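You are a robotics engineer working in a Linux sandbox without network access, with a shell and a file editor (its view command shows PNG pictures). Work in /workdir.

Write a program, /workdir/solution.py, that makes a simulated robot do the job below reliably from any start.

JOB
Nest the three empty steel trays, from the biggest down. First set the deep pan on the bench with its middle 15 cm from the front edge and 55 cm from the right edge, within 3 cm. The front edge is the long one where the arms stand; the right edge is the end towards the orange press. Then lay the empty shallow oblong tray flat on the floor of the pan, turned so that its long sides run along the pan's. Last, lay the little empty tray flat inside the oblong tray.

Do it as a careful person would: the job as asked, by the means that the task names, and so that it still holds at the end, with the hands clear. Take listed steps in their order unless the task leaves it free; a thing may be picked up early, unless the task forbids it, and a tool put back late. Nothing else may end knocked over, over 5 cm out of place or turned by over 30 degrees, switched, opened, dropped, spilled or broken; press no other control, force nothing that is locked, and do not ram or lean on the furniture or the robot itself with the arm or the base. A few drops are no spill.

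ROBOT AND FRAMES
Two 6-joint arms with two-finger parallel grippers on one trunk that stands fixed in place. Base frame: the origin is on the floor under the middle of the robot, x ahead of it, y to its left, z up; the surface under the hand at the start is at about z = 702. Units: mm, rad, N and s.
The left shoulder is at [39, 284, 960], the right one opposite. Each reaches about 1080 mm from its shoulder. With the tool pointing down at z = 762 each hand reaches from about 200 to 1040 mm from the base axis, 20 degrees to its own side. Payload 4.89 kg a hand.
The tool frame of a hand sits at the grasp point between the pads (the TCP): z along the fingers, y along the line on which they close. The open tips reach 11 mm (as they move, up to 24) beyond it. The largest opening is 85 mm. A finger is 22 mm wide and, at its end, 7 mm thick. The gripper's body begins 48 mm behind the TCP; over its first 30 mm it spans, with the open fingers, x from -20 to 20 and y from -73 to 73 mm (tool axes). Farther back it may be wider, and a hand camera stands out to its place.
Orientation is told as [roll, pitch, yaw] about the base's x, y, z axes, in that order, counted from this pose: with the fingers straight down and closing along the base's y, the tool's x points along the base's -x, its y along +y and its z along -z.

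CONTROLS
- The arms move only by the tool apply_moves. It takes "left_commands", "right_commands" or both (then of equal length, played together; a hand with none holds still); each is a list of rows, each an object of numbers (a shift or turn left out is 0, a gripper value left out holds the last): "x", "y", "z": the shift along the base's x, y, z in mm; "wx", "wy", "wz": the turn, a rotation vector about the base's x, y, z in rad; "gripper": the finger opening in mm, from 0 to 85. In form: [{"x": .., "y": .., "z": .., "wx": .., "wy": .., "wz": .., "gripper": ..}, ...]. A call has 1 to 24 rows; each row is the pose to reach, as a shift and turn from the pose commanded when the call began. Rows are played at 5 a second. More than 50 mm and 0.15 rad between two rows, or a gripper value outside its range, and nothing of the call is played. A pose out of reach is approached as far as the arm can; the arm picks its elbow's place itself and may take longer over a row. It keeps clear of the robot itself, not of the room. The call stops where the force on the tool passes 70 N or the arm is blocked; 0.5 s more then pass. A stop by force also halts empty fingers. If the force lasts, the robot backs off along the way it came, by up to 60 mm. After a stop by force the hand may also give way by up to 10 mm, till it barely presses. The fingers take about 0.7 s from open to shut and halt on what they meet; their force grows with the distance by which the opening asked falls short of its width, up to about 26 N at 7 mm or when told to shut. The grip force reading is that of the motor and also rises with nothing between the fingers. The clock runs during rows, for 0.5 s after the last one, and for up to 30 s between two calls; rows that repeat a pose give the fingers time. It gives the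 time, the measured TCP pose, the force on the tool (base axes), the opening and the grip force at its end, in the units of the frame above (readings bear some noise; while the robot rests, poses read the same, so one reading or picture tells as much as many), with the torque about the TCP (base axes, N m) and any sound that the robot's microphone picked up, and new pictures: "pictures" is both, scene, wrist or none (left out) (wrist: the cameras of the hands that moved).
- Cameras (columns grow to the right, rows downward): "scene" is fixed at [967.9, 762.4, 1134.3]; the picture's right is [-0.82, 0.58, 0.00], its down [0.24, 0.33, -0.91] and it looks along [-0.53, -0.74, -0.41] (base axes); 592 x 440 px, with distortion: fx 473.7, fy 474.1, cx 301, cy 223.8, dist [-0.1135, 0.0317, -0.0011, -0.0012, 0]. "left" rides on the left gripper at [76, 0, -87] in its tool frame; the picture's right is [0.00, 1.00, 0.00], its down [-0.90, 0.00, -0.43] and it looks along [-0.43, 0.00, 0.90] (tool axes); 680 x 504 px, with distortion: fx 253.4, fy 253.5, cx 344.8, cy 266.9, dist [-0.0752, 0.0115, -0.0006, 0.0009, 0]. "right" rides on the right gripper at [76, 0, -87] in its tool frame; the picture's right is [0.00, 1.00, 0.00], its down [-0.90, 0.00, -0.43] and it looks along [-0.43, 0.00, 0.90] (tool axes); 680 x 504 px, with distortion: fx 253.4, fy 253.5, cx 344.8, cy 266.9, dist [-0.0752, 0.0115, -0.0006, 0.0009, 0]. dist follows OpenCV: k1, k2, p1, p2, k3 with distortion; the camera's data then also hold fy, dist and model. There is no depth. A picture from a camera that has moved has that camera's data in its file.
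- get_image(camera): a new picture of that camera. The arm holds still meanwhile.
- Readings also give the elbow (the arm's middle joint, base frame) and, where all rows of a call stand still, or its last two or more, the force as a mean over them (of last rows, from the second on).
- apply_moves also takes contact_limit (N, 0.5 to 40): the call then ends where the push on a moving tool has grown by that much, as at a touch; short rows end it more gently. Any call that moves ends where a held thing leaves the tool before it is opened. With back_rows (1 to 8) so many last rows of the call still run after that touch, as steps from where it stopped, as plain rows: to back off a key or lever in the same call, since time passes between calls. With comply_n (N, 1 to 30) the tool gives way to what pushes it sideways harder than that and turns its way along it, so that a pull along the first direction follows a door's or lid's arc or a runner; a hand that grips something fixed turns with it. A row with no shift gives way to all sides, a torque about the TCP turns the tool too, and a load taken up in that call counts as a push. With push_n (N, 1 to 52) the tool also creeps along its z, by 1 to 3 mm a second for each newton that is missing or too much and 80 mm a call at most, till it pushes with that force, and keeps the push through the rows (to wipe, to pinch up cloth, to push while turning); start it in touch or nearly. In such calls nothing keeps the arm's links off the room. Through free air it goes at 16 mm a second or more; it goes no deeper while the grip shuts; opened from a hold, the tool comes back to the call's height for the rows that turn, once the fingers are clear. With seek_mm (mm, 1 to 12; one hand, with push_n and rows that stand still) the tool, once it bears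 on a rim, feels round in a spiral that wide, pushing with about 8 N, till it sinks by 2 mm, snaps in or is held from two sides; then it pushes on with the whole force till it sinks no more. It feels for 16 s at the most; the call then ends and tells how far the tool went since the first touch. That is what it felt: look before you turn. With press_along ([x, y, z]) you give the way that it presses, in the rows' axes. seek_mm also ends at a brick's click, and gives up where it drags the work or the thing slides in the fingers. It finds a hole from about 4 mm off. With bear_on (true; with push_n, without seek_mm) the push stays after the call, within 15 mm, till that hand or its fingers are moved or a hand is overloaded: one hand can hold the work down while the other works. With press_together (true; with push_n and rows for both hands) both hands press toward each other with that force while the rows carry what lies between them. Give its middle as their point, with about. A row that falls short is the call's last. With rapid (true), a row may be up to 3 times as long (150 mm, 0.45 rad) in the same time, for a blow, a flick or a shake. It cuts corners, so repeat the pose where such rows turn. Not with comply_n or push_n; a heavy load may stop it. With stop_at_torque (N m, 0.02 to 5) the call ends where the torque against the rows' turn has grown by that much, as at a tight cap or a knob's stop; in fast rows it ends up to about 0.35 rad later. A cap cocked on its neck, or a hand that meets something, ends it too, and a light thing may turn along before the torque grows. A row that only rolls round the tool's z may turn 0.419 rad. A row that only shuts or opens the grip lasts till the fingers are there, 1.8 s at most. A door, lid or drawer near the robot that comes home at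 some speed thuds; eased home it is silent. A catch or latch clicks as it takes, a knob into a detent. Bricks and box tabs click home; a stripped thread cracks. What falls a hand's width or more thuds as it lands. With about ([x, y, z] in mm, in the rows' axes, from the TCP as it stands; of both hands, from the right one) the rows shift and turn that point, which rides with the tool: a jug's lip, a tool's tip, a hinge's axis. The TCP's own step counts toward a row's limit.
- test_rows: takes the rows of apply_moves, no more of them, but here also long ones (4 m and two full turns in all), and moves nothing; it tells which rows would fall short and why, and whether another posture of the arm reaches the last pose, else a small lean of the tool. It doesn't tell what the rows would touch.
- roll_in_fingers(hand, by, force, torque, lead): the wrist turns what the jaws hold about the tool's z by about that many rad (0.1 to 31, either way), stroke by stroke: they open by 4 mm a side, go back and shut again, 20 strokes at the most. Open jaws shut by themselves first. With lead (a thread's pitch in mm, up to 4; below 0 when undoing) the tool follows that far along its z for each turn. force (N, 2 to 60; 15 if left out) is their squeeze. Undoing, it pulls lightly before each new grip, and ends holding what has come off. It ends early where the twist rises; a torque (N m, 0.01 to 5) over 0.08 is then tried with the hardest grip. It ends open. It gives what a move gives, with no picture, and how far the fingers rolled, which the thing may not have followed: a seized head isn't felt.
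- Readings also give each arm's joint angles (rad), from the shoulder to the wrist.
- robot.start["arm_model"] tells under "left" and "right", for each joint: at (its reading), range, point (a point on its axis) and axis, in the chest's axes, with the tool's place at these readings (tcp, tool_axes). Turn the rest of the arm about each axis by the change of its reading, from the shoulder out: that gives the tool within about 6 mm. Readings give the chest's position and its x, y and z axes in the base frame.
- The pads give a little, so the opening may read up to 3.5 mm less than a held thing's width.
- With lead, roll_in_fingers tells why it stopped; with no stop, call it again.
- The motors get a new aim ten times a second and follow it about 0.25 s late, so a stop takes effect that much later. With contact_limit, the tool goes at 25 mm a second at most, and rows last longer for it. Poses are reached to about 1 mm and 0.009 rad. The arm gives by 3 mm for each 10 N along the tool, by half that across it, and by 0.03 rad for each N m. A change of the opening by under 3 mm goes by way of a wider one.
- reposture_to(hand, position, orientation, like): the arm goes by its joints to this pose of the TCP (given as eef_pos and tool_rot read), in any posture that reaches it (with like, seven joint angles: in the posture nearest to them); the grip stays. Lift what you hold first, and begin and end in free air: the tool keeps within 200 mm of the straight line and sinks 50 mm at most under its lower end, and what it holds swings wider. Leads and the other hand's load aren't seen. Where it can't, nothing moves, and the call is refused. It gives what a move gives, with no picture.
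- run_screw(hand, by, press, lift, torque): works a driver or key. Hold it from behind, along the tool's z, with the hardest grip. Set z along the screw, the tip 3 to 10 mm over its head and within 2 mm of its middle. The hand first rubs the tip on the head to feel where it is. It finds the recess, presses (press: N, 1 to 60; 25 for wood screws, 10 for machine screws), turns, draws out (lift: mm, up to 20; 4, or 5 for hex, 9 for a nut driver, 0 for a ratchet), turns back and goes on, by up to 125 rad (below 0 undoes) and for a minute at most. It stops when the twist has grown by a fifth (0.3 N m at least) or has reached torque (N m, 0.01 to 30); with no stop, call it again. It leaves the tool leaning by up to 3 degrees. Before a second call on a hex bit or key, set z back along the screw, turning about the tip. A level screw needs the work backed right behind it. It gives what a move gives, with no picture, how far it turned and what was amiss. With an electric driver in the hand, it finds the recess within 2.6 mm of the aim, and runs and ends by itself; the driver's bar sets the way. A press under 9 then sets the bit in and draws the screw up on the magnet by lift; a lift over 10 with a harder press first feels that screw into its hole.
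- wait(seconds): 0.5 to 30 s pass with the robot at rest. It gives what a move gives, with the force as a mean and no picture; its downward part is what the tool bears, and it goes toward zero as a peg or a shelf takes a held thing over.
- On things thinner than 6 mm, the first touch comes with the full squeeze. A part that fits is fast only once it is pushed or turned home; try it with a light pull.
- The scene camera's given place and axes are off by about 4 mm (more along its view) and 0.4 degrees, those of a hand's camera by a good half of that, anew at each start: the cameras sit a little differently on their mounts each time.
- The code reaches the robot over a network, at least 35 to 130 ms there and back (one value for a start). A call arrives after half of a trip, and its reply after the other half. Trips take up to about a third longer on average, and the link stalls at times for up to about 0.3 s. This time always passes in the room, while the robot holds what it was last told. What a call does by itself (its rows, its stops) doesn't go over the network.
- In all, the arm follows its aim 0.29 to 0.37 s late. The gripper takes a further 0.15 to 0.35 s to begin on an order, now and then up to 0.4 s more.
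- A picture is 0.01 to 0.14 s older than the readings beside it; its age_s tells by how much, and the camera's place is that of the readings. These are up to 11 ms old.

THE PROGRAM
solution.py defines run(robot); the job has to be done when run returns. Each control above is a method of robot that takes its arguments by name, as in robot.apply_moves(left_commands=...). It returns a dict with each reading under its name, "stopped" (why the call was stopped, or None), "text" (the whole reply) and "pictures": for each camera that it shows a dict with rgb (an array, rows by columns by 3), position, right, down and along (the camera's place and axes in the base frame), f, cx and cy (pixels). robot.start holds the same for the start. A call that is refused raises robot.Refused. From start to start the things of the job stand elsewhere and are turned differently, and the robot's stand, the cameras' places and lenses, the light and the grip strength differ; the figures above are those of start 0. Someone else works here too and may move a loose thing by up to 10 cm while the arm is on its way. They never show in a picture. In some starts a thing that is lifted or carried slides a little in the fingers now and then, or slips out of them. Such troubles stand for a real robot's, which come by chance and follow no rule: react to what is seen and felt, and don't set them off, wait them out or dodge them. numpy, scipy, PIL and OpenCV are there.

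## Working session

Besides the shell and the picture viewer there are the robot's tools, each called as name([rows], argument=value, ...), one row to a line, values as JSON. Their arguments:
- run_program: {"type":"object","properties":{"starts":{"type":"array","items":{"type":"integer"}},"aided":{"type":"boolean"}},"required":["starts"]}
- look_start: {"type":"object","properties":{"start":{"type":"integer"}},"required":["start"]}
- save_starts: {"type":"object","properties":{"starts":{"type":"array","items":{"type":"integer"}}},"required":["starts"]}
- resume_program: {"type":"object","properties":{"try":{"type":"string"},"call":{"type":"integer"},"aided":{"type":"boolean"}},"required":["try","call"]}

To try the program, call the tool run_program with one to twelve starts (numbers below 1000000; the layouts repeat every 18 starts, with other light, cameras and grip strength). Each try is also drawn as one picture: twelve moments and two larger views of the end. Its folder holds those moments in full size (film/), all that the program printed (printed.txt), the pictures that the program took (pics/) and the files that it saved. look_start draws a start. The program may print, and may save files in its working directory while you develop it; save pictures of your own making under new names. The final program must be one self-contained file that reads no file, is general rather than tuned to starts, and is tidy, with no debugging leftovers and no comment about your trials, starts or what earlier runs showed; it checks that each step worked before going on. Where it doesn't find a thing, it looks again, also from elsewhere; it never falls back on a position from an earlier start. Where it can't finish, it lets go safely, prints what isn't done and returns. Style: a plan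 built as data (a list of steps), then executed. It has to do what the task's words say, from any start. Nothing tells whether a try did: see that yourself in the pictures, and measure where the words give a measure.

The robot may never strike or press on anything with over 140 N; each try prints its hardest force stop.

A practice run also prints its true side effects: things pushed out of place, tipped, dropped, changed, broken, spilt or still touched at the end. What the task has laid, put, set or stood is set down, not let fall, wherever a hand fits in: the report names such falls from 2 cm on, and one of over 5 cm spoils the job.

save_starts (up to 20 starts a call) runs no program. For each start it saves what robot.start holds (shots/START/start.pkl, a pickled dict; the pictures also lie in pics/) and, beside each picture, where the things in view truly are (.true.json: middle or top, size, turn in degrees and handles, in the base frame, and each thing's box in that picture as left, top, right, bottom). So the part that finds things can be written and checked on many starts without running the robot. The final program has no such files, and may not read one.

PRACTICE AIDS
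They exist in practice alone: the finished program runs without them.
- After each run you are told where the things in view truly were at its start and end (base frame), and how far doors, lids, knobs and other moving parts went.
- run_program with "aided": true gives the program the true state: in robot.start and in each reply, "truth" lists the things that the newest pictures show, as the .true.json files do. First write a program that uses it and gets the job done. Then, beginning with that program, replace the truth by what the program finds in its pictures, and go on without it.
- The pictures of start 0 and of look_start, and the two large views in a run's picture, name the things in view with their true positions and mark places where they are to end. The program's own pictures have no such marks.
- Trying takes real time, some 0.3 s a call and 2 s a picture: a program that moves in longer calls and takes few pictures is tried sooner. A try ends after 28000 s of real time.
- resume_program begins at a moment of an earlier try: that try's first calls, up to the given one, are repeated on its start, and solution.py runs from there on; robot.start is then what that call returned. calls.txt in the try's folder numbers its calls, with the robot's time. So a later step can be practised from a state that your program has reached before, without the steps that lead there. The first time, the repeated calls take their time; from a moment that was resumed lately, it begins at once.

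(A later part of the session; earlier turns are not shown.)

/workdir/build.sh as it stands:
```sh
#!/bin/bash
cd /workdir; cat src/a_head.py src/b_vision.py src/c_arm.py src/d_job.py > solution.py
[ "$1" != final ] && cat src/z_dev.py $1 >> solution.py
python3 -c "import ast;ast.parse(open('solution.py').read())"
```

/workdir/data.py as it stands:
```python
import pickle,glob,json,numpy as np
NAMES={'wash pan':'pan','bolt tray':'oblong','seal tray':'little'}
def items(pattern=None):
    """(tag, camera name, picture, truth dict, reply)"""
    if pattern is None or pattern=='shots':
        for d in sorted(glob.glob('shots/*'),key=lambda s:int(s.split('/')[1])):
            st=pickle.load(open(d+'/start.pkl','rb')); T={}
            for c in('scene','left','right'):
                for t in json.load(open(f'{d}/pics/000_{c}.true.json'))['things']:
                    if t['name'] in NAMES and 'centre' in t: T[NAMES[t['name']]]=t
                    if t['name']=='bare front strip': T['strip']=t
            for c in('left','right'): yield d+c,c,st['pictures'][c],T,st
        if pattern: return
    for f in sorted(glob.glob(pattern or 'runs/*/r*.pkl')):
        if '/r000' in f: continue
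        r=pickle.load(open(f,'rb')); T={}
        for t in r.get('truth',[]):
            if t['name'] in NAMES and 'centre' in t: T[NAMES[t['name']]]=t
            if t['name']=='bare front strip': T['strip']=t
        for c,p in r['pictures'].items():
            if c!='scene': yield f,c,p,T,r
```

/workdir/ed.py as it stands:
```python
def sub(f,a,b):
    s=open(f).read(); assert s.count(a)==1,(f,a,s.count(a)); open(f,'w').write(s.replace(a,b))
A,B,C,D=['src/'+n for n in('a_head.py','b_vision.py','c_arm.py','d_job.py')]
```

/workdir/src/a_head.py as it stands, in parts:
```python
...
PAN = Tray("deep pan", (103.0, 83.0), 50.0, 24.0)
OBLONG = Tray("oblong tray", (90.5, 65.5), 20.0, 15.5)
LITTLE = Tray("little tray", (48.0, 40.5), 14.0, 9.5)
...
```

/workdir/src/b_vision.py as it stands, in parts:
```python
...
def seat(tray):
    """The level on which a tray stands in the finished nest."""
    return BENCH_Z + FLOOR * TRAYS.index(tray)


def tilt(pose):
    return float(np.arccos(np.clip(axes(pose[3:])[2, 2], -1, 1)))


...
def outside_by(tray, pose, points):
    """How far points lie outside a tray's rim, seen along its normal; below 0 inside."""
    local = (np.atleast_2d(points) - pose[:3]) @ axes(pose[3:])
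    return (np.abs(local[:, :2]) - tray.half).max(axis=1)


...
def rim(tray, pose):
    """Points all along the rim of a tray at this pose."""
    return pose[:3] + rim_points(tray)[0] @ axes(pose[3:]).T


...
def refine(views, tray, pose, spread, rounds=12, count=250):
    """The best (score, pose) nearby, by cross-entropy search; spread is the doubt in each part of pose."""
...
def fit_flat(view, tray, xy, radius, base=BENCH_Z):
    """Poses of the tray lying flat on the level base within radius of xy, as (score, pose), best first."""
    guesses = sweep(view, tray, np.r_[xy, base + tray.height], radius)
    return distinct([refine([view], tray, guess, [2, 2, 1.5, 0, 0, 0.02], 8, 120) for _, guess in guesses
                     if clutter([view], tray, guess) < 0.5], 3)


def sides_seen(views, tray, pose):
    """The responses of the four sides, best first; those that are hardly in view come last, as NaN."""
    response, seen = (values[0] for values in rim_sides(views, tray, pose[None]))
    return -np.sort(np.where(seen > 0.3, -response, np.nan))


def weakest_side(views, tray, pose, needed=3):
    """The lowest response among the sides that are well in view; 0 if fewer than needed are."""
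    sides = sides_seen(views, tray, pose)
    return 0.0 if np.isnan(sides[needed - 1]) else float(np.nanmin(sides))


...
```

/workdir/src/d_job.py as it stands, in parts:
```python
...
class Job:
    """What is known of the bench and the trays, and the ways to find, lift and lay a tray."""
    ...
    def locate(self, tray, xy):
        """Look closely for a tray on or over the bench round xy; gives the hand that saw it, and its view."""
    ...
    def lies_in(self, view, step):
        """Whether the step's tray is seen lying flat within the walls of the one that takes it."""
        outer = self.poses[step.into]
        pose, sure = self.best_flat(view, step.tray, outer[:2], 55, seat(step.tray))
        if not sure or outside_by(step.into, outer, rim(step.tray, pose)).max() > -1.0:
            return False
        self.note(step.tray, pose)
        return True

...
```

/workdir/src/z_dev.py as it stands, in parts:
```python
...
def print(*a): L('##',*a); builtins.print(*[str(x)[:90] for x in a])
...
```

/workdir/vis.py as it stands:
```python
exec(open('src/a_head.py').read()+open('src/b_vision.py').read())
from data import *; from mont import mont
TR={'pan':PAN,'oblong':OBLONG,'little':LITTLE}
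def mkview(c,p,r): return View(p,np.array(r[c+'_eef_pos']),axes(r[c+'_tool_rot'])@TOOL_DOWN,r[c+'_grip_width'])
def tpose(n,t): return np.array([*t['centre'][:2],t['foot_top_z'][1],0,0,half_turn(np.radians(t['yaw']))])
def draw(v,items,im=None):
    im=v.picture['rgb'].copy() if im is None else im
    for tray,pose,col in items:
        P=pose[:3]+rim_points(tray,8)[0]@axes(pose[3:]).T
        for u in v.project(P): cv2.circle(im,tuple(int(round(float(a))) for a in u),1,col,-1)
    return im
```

```bash
cd /workdir && sed -n '/INJECTED drop oblong tray (0, 60)/,$p' runs/009_start11/log.txt | grep -v "go_over\|settle\|test every\|  pic \|deep pan\|lies_in oblong\|best_flat oblong\|carry<lay \|set_down\|fit_flat" | sed 's/<<module>//; s/ \[[-0-9., ]*\] Fz/ Fz/; s/ r0.0 p0.0//g; s/ 0\.[0-9]s$//; s/stopped in row.*force.*/TOUCH/' | grep -v "Step:" | cut -c1-130 | awk '!/TRUE seal/{if(p)print p; p=""; print} /TRUE seal/{p=$0}' | head -170
```

```text
## Setback: INJECTED drop oblong tray (0, 60)
    > weakest_side best_flat little tray 0.01
    > weakest_side best_flat little tray 1.33
    > rank_grips pick_up 36 [Grip(axis=1, sign=-1, flip=-1, offset=0.0, opening=24)]
  75 t108.9 pick_up r [606.8, -521.0, 757.7] Fz 0.5 w 24.4 
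    > refine confirm little tray 1.05[599.1 -482.3 713.3 y10.3]
  78 t112.3 pick_up r [606.6, -522.2, 731.2] Fz -0.3 w 24.4 
  79 t113.8 set_opening<pick_up r [606.6, -522.2, 731.2] Fz 0.3 w 2.7 
      TRUE seal tray [600.0, -482.0, 709.0] y 10 tilt 0 [702.0, 716.0]
    > held [599.1 -484.6 713.3 r-1.0 p0.0 y10.5] drop 4.6
  81 t115.9 carry<lift r [607.3, -522.7, 767.1] Fz -1.8 w 2.7 
      TRUE seal tray [697.0, -199.0, 733.0] y 0 tilt 37 [702.0, 764.0]
  84 t122.0 set_opening<check_hold r [684.6, -237.3, 805.2] Fz 0.2 w 9.9 
      TRUE seal tray [697.0, -208.0, 709.0] y 0 tilt 0 [702.0, 716.0]
## Setback: the little tray slipped out of the fingers
    > weakest_side best_flat little tray -0.01
    > weakest_side best_flat little tray 0.87
    > rank_grips pick_up 36 [Grip(axis=1, sign=-1, flip=-1, offset=0.0, opening=24)]
  93 t138.7 pick_up r [698.7, -252.4, 757.5] Fz 0.5 w 24.2 
    > refine confirm little tray 1.01[696.0 -211.0 713.5 y0.7]
  96 t142.7 pick_up r [696.5, -251.4, 729.9] Fz -0.2 w 24.2 
  97 t144.2 set_opening<pick_up r [696.6, -251.4, 730.2] Fz 0.4 w 2.6 
      TRUE seal tray [697.0, -211.0, 709.0] y 0 tilt 0 [702.0, 716.0]
    > held [696.0 -213.6 713.0 r-0.1 p0.1 y0.7] drop -0.6
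  99 t146.9 carry<lift r [696.3, -250.8, 803.0] Fz -1.4 w 2.6 
      TRUE seal tray [696.0, -210.0, 782.0] y 1 tilt 0 [774.0, 789.0]
  100 t147.8 carry<lift r [696.3, -250.9, 803.9] Fz -1.2 w 2.6 
      TRUE seal tray [686.0, -161.0, 782.0] y 0 tilt 1 [774.0, 790.0]
  103 t151.1 set_opening<lay r [685.8, -202.4, 803.4] Fz 0.1 w 20.0 
      TRUE seal tray [694.0, -192.0, 735.0] y 0 tilt 42 [702.0, 769.0]
## Setback: INJECTED drop little tray (0, -85)
      TRUE seal tray [694.0, -208.0, 709.0] y 0 tilt 0 [702.0, 716.0]
    > weakest_side best_flat little tray 0.02
    > weakest_side best_flat little tray 0.85
    > weakest_side best_flat little tray 1.36
    > rank_grips pick_up 36 [Grip(axis=1, sign=-1, flip=-1, offset=0.0, opening=24)]
  115 t173.7 pick_up r [693.4, -252.2, 759.1] Fz -0.4 w 24.1 
    > refine confirm little tray 1.02[692.8 -211.3 713.7 y0.9]
  117 t176.3 pick_up r [694.2, -252.6, 730.0] Fz 0.5 w 24.4 
  118 t177.8 set_opening<pick_up r [694.3, -252.8, 730.4] Fz 1.1 w 3.1 
      TRUE seal tray [693.0, -212.0, 709.0] y 1 tilt 0 [702.0, 716.0]
    > held [692.1 -214.6 713.5 r-1.3 p-0.1 y1.7] drop -0.4
  120 t180.5 carry<lift r [695.2, -253.2, 802.5] Fz -2.0 w 3.1 
      TRUE seal tray [694.0, -212.0, 781.0] y 1 tilt 0 [774.0, 788.0]
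  121 t181.4 carry<lift r [694.4, -253.3, 802.0] Fz -0.3 w 3.1 
      TRUE seal tray [687.0, -142.0, 784.0] y 0 tilt 1 [776.0, 791.0]
  124 t185.8 set_opening<lay r [687.2, -183.2, 805.4] Fz -0.8 w 20.0 
      TRUE seal tray [681.0, -93.0, 726.0] y 2 tilt 11 [710.0, 741.0]
## Setback: INJECTED drop little tray (0, -65)
    > weakest_side best_flat little tray 0.55
    > weakest_side best_flat little tray 0.21
    > weakest_side best_flat little tray 0.42
    > fit_askew locate little tray 1.19[681.5 -95.0 728.7 r-9.5 p-4.6 y2.5] 5.8s
    > weakest_side locate little tray 1.06
    > rank_grips pick_up 36 [Grip(axis=1, sign=1, flip=1, offset=0.0, opening=24)]
  140 t218.6 pick_up r [668.0, -34.1, 852.8] Fz -0.1 w 24.2 
  141 t219.9 pick_up r [674.8, -45.9, 766.1] Fz 0.2 w 24.2 
    > refine confirm little tray 0.96[681.8 -93.9 731.1 r-10.5 p-1.9 y2.5]
  144 t223.3 pick_up r [680.4, -52.0, 739.2] Fz 0.3 w 24.2 TOUCH
      TRUE seal tray [682.0, -93.0, 726.0] y 2 tilt 12 [710.0, 741.0]
  145 t224.8 set_opening<pick_up r [679.4, -52.0, 739.6] Fz 0.9 w 3.4 
      TRUE seal tray [682.0, -96.0, 726.0] y 2 tilt 12 [710.0, 742.0]
    > held [681.6 -96.4 731.1 r-12.1 p0.3 y2.8] drop -0.5
  147 t227.2 carry<lift r [680.0, -52.5, 802.8] Fz -1.5 w 3.1 
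      TRUE seal tray [683.0, -97.0, 788.0] y 2 tilt 10 [773.0, 803.0]
  148 t228.3 carry<lift r [680.7, -53.8, 810.6] Fz -1.1 w 3.1 
      TRUE seal tray [687.0, -123.0, 783.0] y 0 tilt 3 [774.0, 793.0]
  151 t231.7 set_opening<lay r [687.0, -82.6, 805.8] Fz 0.1 w 20.0 
      TRUE bolt tray [679.0, -65.0, 716.0] y -1 tilt 0 [706.0, 726.0]
      TRUE seal tray [699.0, -111.0, 728.0] y 1 tilt 15 [710.0, 746.0]
## Setback: INJECTED drop little tray (0, -45)
      TRUE seal tray [700.0, -107.0, 727.0] y -1 tilt 14 [710.0, 744.0]
    > weakest_side best_flat little tray 0.09
    > weakest_side best_flat little tray 0.45
    > fit_askew locate little tray 1.23[700.3 -108.5 730.3 r13.2 p2.3 y-0.1] 7.2s
    > weakest_side locate little tray 1.09
    > rank_grips pick_up 36 [Grip(axis=0, sign=1, flip=-1, offset=0.0, opening=24)]
  165 t266.2 pick_up r [646.5, -80.2, 853.6] Fz 0.2 w 24.3 
  166 t267.6 pick_up r [650.3, -97.7, 768.3] Fz 0.0 w 24.3 
    > refine confirm little tray 1.02[696.6 -108.6 730.9 r13.2 p1.3 y0.9]
  169 t270.9 pick_up r [648.7, -106.1, 747.9] Fz -0.1 w 24.3 TOUCH
      TRUE seal tray [700.0, -106.0, 727.0] y -1 tilt 13 [710.0, 743.0]
  170 t271.6 pick_up r [648.5, -106.1, 748.3] Fz 0.8 w 24.3 TOUCH
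      TRUE seal tray [700.0, -105.0, 727.0] y -1 tilt 14 [710.0, 744.0]
  171 t273.1 set_opening<pick_up r [648.7, -105.8, 748.9] Fz 2.9 w 3.4 
      TRUE bolt tray [678.0, -66.0, 716.0] y -1 tilt 0 [706.0, 726.0]
      TRUE seal tray [698.0, -104.0, 727.0] y 1 tilt 14 [710.0, 744.0]
    > held [695.0 -105.4 730.5 r12.2 p0.3 y1.8] drop 2.6
  173 t275.8 carry<lift r [648.3, -106.6, 812.9] Fz 0.6 w 0.0 stopped in row 6 (right hand): the held thing left the tool; the com
      TRUE seal tray [694.0, -103.0, 727.0] y -1 tilt 13 [710.0, 743.0]
  174 t277.1 set_opening<check_hold r [648.3, -106.5, 812.9] Fz -0.1 w 9.9 
## Setback: the little tray slipped out of the fingers
    > weakest_side best_flat little tray 0.40
    > weakest_side best_flat little tray 0.35
    > fit_askew locate little tray 1.27[694.3 -105.4 729.5 r9.9 p3.6 y0.0] 6.1s
    > weakest_side locate little tray 1.21
    > rank_grips pick_up 36 [Grip(axis=1, sign=-1, flip=1, offset=0.0, opening=24)]
  188 t307.1 pick_up r [685.1, -45.9, 854.1] Fz 0.3 w 23.8 
  189 t308.4 pick_up r [691.5, -56.5, 767.3] Fz 0.9 w 23.8 
    > refine confirm little tray 1.01[694.0 -104.2 731.2 r12.5 p1.1 y0.0]
  192 t311.6 pick_up r [693.7, -61.4, 738.5] Fz 1.2 w 23.8 TOUCH
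  193 t312.7 pick_up r [693.5, -61.8, 738.9] Fz 1.3 w 23.8 TOUCH
      TRUE seal tray [695.0, -103.0, 727.0] y -1 tilt 13 [710.0, 743.0]
  194 t314.2 set_opening<pick_up r [693.6, -61.8, 739.0] Fz 0.8 w 3.1 
      TRUE seal tray [695.0, -106.0, 727.0] y 0 tilt 14 [710.0, 744.0]
    > held [694.6 -106.8 732.1 r14.2 p0.1 y0.4] drop -2.6
  196 t316.5 carry<lift r [694.3, -61.5, 803.4] Fz -0.7 w 2.9 
      TRUE seal tray [695.0, -106.0, 791.0] y 0 tilt 13 [774.0, 807.0]
  197 t317.7 carry<lift r [694.1, -64.4, 813.7] Fz -2.2 w 2.9 
      TRUE seal tray [696.0, -107.0, 781.0] y 0 tilt 1 [773.0, 788.0]
  200 t320.9 set_opening<lay r [694.5, -66.6, 803.1] Fz 0.8 w 20.3 
      TRUE seal tray [696.0, -95.0, 726.0] y 0 tilt 12 [710.0, 741.0]
## Setback: INJECTED drop little tray (10, -30)
    > weakest_side best_flat little tray 0.46
    > weakest_side best_flat little tray 0.41
    > fit_askew locate little tray 1.24[696.7 -97.4 729.2 r10.9 p1.3 y0.9] 7.2s
    > weakest_side locate little tray 1.04
    > rank_grips pick_up 36 [Grip(axis=1, sign=-1, flip=1, offset=0.0, opening=24)]
  213 t349.8 pick_up r [690.4, -30.0, 854.4] Fz 0.7 w 24.3 
  214 t351.1 pick_up r [697.3, -49.9, 764.7] Fz -0.6 w 24.3 
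    > refine confirm little tray 1.06[696.2 -96.2 730.4 r12.0 p0.6 y0.8]
  217 t354.3 pick_up r [696.3, -53.2, 738.3] Fz -0.3 w 24.3 TOUCH
  218 t355.4 pick_up r [696.0, -53.0, 738.3] Fz 1.6 w 24.3 TOUCH
  219 t357.9 set_opening<pick_up r [696.0, -54.2, 738.6] Fz -0.7 w 2.7 
      TRUE seal tray [696.0, -99.0, 726.0] y 0 tilt 12 [710.0, 742.0]
    > held [696.1 -100.2 729.4 r14.0 p0.2 y0.7] drop 2.2
  221 t360.3 carry<lift r [694.2, -54.7, 804.2] Fz -1.1 w 2.7 
      TRUE seal tray [695.0, -99.0, 791.0] y 0 tilt 12 [776.0, 807.0]
  222 t361.5 carry<lift r [695.4, -56.5, 813.6] Fz -0.8 w 2.7 
      TRUE seal tray [744.0, -75.0, 783.0] y 0 tilt 1 [775.0, 791.0]
  225 t364.9 set_opening<lay r [744.1, -34.0, 804.9] Fz 0.0 w 19.9 
      TRUE seal tray [728.0, -78.0, 726.0] y 5 tilt 10 [710.0, 742.0]
## Setback: INJECTED drop little tray (55, 0)
    > weakest_side best_flat little tray 0.86
    > weakest_side best_flat little tray 0.53
    > fit_askew locate little tray 1.32[727.2 -81.4 730.3 r0.5 p8.3 y5.0] 7.1s
    > weakest_side locate little tray 1.12
    > rank_grips pick_up 36 [Grip(axis=1, sign=-1, flip=1, offset=0.0, opening=24)]
  238 t394.6 pick_up r [704.2, -40.2, 854.9] Fz -0.4 w 23.6 
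  239 t395.9 pick_up r [719.3, -41.7, 772.5] Fz 0.7 w 23.6 
    > refine confirm little tray 1.05[726.6 -80.4 730.6 r0.6 p9.4 y5.0]
  242 t399.2 pick_up r [720.2, -40.3, 745.9] Fz 0.2 w 23.6 TOUCH
      TRUE seal tray [728.0, -78.0, 726.0] y 4 tilt 10 [710.0, 742.0]
  243 t400.5 pick_up r [720.8, -39.5, 745.8] Fz 3.0 w 23.6 TOUCH
      TRUE seal tray [728.0, -77.0, 726.0] y 4 tilt 10 [710.0, 742.0]
  244 t402.0 set_opening<pick_up r [720.0, -40.2, 746.2] Fz 2.6 w 2.6 
      TRUE bolt tray [679.0, -66.0, 716.0] y -1 tilt 0 [706.0, 726.0]
      TRUE seal tray [729.0, -81.0, 726.0] y 5 tilt 10 [710.0, 742.0]
    > held [728.1 -82.3 729.6 r3.4 p9.4 y5.8] drop -1.1
  246 t404.5 carry<lift r [719.3, -39.3, 812.7] Fz -1.2 w 2.6 
      TRUE seal tray [728.0, -80.0, 792.0] y 5 tilt 10 [777.0, 808.0]
  247 t405.6 carry<lift r [721.9, -39.0, 813.5] Fz -1.5 w 2.6 
      TRUE seal tray [727.0, -80.0, 792.0] y 5 tilt 1 [785.0, 800.0]
  248 t406.7 carry<lay_inside r [696.9, -25.2, 805.5] Fz -1.6 w 2.6 
      TRUE seal tray [698.0, -66.0, 785.0] y -1 tilt 0 [777.0, 792.0]
    > held [698.2 -68.6 787.1 r2.0 p-0.0 y-0.7] drop 0.9
  250 t408.2 carry<line_up r [677.3, -32.5, 805.7] Fz -1.2 w 2.6 
      TRUE seal tray [679.0, -76.0, 717.0] y 0 tilt 0 [710.0, 724.0]
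    > weakest_side best_flat little tray 1.37
## Done: the three trays are nested at the pan's place.
```

```bash
cd /workdir && export OMP_NUM_THREADS=1 OPENBLAS_NUM_THREADS=1 && cat > u4.py <<'E'
from vis import *
import sys
for f,c,p,T,r in items('runs/00[6-9]*/r*locate.pkl'):
    if not all(k in T for k in('pan','oblong','little')): continue
    pan=tpose('pan',T['pan']); pos=np.array(r[c+'_eef_pos'])
    if c!='left' or np.linalg.norm(pos[:2]-pan[:2]-[35,0])>15: continue
    if np.linalg.norm(np.array(T['little']['centre'][:2])-pan[:2])>80: continue
    v=mkview(c,p,r)
    so,o=fit_flat(v,OBLONG,pan[:2],55,seat(OBLONG))[0]
    s,q=fit_flat(v,LITTLE,o[:2],55,seat(LITTLE))[0]
    s6,q6=refine([v],LITTLE,q,[2,2,3,0.1,0.1,0.02],16,300)
    print(f[5:22],'true tilt',T['little']['tilt'],'obl %.2f'%so,np.round(sides_seen([v],OBLONG,o),2),'flat %.2f z%.1f w%.2f out%.1f'%(s,q[2],weakest_side([v],LITTLE,q),outside_by(OBLONG,o,rim(LITTLE,q)).max()),'| free %.2f z%.1f tilt %.1f'%(s6,q6[2],np.degrees(tilt(q6))))
E
python3 u4.py
```

```text
006_start5/r048_l true tilt 0 obl 1.46 [1.54 1.47 1.44 1.37] flat 1.31 z725.6 w1.11 out-19.3 | free 1.32 z725.7 tilt 2.5
007_start10/r024_ true tilt 0 obl 1.45 [1.54 1.47 1.44 1.35] flat 1.34 z725.8 w1.13 out-18.3 | free 1.35 z725.2 tilt 1.9
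007_start15/r020_ true tilt 0 obl 1.41 [1.53 1.44 1.33 1.33] flat 1.27 z721.7 w1.10 out-15.1 | free 1.28 z719.3 tilt 3.9
007_start4/r019_l true tilt 0 obl 1.41 [1.58 1.52 1.45 1.11] flat 1.25 z725.8 w1.13 out-19.6 | free 1.26 z723.7 tilt 4.1
007_start6/r024_l true tilt 0 obl 1.47 [1.54 1.49 1.46 1.38] flat 1.36 z724.6 w1.23 out-16.9 | free 1.36 z724.8 tilt 1.1
008_start4/r068_l true tilt 0 obl 1.39 [1.52 1.51 1.44 1.11] flat 1.21 z726.5 w1.07 out-16.7 | free 1.23 z724.4 tilt 5.4
009_start11/r033_ true tilt 11 obl 1.32 [1.53 1.49 1.45 0.79] flat 0.98 z719.4 w0.54 out8.7 | free 1.04 z716.5 tilt 6.6
009_start11/r040_ true tilt 14 obl 1.27 [1.53 1.49 1.44 0.63] flat 0.84 z725.5 w0.09 out0.4 | free 0.85 z726.6 tilt 1.7
009_start11/r046_ true tilt 13 obl 1.28 [1.53 1.5  1.44 0.65] flat 0.83 z720.3 w0.41 out11.4 | free 1.16 z733.3 tilt 11.7
009_start11/r052_ true tilt 12 obl 1.32 [1.52 1.49 1.45 0.81] flat 0.94 z727.2 w0.44 out4.9 | free 1.34 z733.0 tilt 8.7
009_start11/r058_ true tilt 10 obl 1.21 [1.53 1.5  1.25 0.55] flat 1.06 z728.7 w0.86 out7.9 | free 1.49 z735.5 tilt 10.7
009_start11/r065_ true tilt 0 obl 1.44 [1.53 1.5  1.46 1.28] flat 1.43 z726.9 w1.37 out-14.9 | free 1.44 z727.3 tilt 1.6
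```

```bash
cd /workdir && python3 - <<'E'
from ed import *
sub(D,'''        if not sure or outside_by(step.into, outer, rim(step.tray, pose)).max() > -1.0:
''','''        gap = 6.0 if step.tray is LITTLE else 1.0       # close to a low wall, a tray might lean on it
        if not sure or outside_by(step.into, outer, rim(step.tray, pose)).max() > -gap:
''')
E
cat > inj_move.py <<'E'

PAN_PLACE=(150.0,450.0)
_perf=Job.perform
_after={OBLONG:[(180.0,600.0)],LITTLE:[(150.0,550.0)],PAN:[]}
def perf(self,step):
    global PAN_PLACE
    _perf(self,step)
    if _after[step.tray]: PAN_PLACE=_after[step.tray].pop(0); print('INJECTED place',PAN_PLACE)
Job.perform=perf
E
./build.sh inj_move.py
```

```text
(no output)
```

run_program(starts=[24], aided=true)

```text
start 24: the program ran to its end; ended at 211 s after 133 calls; force stops 0; side effects: none; picture: runs/010_start24/film.png
truly, at the start (base frame, mm): wash pan middle [574.0, 163.0, 727.0], turned 180.0 degrees; bare front strip top [620.0, 0.0, 702.0], turned 180.0 degrees; bolt tray middle [604.0, 513.0, 712.0], turned -119.0 degrees; wash pan top [574.0, 163.0, 705.0], turned 180.0 degrees; seal tray middle [658.0, -348.0, 709.0], turned -25.0 degrees; bolt tray top [604.0, 513.0, 705.0], turned -119.0 degrees; cream rag middle [1002.0, -71.0, 838.0]; third valve guide middle [1037.0, -168.0, 839.0], slid to 0.0 (shut 0.0, open 1.0); second valve guide middle [1032.0, -119.0, 839.0], slid to 0.0 (shut 0.0, open 1.0); fourth valve guide middle [1043.0, -217.0, 839.0], slid to 0.0 (shut 0.0, open 1.0); cam bearing cap middle [816.0, 343.0, 713.0], turned -178.0 degrees; cam bearing cap middle [818.0, 301.0, 713.0], turned -179.0 degrees; cam bearing cap middle [813.0, 259.0, 713.0], turned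 179.0 degrees; fifth valve guide middle [1048.0, -265.0, 839.0], slid to 0.0 (shut 0.0, open 1.0); wire hook middle [810.0, -475.0, 704.0], turned -155.0 degrees; cam bearing cap middle [817.0, 217.0, 713.0], turned 179.0 degrees
truly, at the end (base frame, mm): wash pan middle [635.0, -169.0, 727.0], turned 180.0 degrees; bare front strip top [620.0, 0.0, 702.0], turned 180.0 degrees; bolt tray middle [636.0, -175.0, 716.0], turned -180.0 degrees; wash pan top [635.0, -169.0, 705.0], turned 180.0 degrees; seal tray middle [639.0, -168.0, 717.0], turned -1.0 degrees; bolt tray top [636.0, -175.0, 709.0], turned -180.0 degrees; cam bearing cap middle [816.0, 343.0, 713.0], turned -178.0 degrees; cam bearing cap middle [818.0, 301.0, 713.0], turned -179.0 degrees; cam bearing cap middle [813.0, 259.0, 713.0], turned 179.0 degrees; wire hook middle [810.0, -475.0, 704.0], turned -155.0 degrees; cam bearing cap middle [817.0, 217.0, 713.0], turned 179.0 degrees; cam bearing cap middle [815.0, 175.0, 713.0], turned 180.0 degrees; spring retainer middle [919.0, 339.0, 710.0], turned 180.0 degrees; spring retainer middle [919.0, 287.0, 710.0], turned 180.0 degrees; spring retainer middle [919.0, 389.0, 710.0], turned 180.0 degrees; wire brush middle [780.0, 625.0, 722.0], turned -90.0 degrees
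truly, parts that move: third valve guide slides from 0 (shut) to 1 (open) mm: 0 at the start, 0 to 0 on the way, 0 at the end; second valve guide slides from 0 (shut) to 1 (open) mm: 0 at the start, 0 to 0 on the way, 0 at the end; fourth valve guide slides from 0 (shut) to 1 (open) mm: 0 at the start, 0 to 0 on the way, 0 at the end; fifth valve guide slides from 0 (shut) to 1 (open) mm: 0 at the start, 0 to 0 on the way, 0 at the end; sixth valve guide slides from 0 (shut) to 1 (open) mm: 0 at the start, 0 to 0 on the way, 0 at the end; seventh valve guide slides from 0 (shut) to 1 (open) mm: 0 at the start, 0 to 0 on the way, 0 at the end
Step: set the deep pan at its place on the bench
Step: lay the oblong tray flat in the pan
INJECTED place (180.0, 600.0)
Step: set the deep pan at its place on the bench
Step: lay the little tray flat in the oblong tray
INJECTED place (150.0, 550.0)
Step: set the deep pan at its place on the bench
Done: the three trays are nested at the pan's place.
```

```bash
cd /workdir && grep -v "go_over\|settle\|test every\|  pic \|fit_flat\|weakest\|refine\|rank_" runs/010_start24/log.txt | sed 's/<<module>//; s/ \[[-0-9., ]*\] Fz/ Fz/; s/ r0.0 p0.0//g; s/ 0\.[0-9]s$//; s/stopped in row.*force.*/TOUCH/' | cut -c1-130 | awk '/INJECTED place .150/{p=1} p' | head -50; grep -c put_aside runs/010_start24/log.txt;  grep -h "TRUE seal" runs/010_start24/log.txt | head -8
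```

```text
## INJECTED place (150.0, 550.0)
## Step: set the deep pan at its place on the bench
  117 t184.9 pick_up<perf l [664.1, -41.1, 792.7] Fz 0.4 w 23.6 
  120 t189.1 pick_up<perf l [664.4, -33.9, 754.0] Fz 0.1 w 23.6 
  121 t190.0 pick_up<perf l [664.4, -36.2, 752.1] Fz -0.3 w 23.6 
  122 t191.5 set_opening<pick_up l [664.4, -35.7, 752.0] Fz 0.4 w 2.7 
      TRUE wash pan [666.0, -119.0, 727.0] y 0 tilt 0 [702.0, 752.0]
      TRUE bolt tray [667.0, -125.0, 716.0] y 0 tilt 0 [706.0, 726.0]
      TRUE seal tray [670.0, -118.0, 717.0] y 0 tilt 0 [710.0, 724.0]
  123 t193.0 carry<lift l [663.8, -36.9, 784.9] Fz -9.7 w 3.7 
      TRUE wash pan [665.0, -120.0, 756.0] y 0 tilt 3 [726.0, 785.0]
      TRUE bolt tray [666.0, -125.0, 745.0] y 0 tilt 3 [731.0, 758.0]
      TRUE seal tray [669.0, -117.0, 746.0] y 0 tilt 3 [737.0, 755.0]
  124 t193.9 carry<lift l [636.2, -37.3, 786.6] Fz -10.2 w 3.7 
      TRUE wash pan [638.0, -120.0, 758.0] y 0 tilt 3 [728.0, 787.0]
      TRUE bolt tray [639.0, -125.0, 746.0] y 0 tilt 3 [733.0, 760.0]
      TRUE seal tray [641.0, -118.0, 748.0] y -1 tilt 3 [739.0, 757.0]
  125 t195.2 carry<set_on_bench l [633.1, -85.4, 786.1] Fz -10.6 w 3.7 
      TRUE wash pan [635.0, -169.0, 758.0] y 0 tilt 2 [729.0, 787.0]
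      TRUE bolt tray [635.0, -174.0, 746.0] y 0 tilt 2 [733.0, 760.0]
      TRUE seal tray [638.0, -167.0, 748.0] y 0 tilt 2 [739.0, 757.0]
  126 t196.5 set_down<set_on_bench l [634.0, -85.3, 772.6] Fz -9.5 w 3.7 
      TRUE wash pan [636.0, -168.0, 745.0] y 0 tilt 2 [716.0, 773.0]
      TRUE bolt tray [636.0, -174.0, 733.0] y 0 tilt 2 [720.0, 746.0]
      TRUE seal tray [639.0, -166.0, 735.0] y 0 tilt 2 [726.0, 743.0]
  127 t198.8 set_down<set_on_bench l [633.6, -85.7, 752.7] Fz -6.9 w 3.0 
      TRUE wash pan [635.0, -169.0, 727.0] y 0 tilt 0 [702.0, 753.0]
      TRUE bolt tray [636.0, -175.0, 716.0] y 0 tilt 0 [706.0, 727.0]
      TRUE seal tray [639.0, -168.0, 717.0] y 0 tilt 0 [710.0, 725.0]
  128 t200.5 set_opening<set_down l [633.8, -86.0, 752.2] Fz 0.2 w 9.7 
      TRUE seal tray [639.0, -168.0, 717.0] y -1 tilt 0 [710.0, 724.0]
  129 t202.0 set_down<set_on_bench l [633.6, -86.6, 790.7] Fz -0.3 w 9.7 
## Done: the three trays are nested at the pan's place.
0
      TRUE seal tray [658.0, -348.0, 709.0] y -25 tilt 0 [702.0, 716.0]
      TRUE seal tray [659.0, -346.0, 709.0] y -25 tilt 0 [702.0, 716.0]
      TRUE seal tray [660.0, -345.0, 745.0] y -25 tilt 1 [738.0, 752.0]
      TRUE seal tray [635.0, -345.0, 745.0] y -25 tilt 1 [738.0, 753.0]
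      TRUE seal tray [636.0, -484.0, 746.0] y -1 tilt 0 [738.0, 753.0]
      TRUE seal tray [637.0, -484.0, 734.0] y -1 tilt 0 [726.0, 741.0]
      TRUE seal tray [636.0, -484.0, 709.0] y -1 tilt 0 [702.0, 716.0]
      TRUE seal tray [636.0, -480.0, 709.0] y -1 tilt 0 [702.0, 716.0]
```

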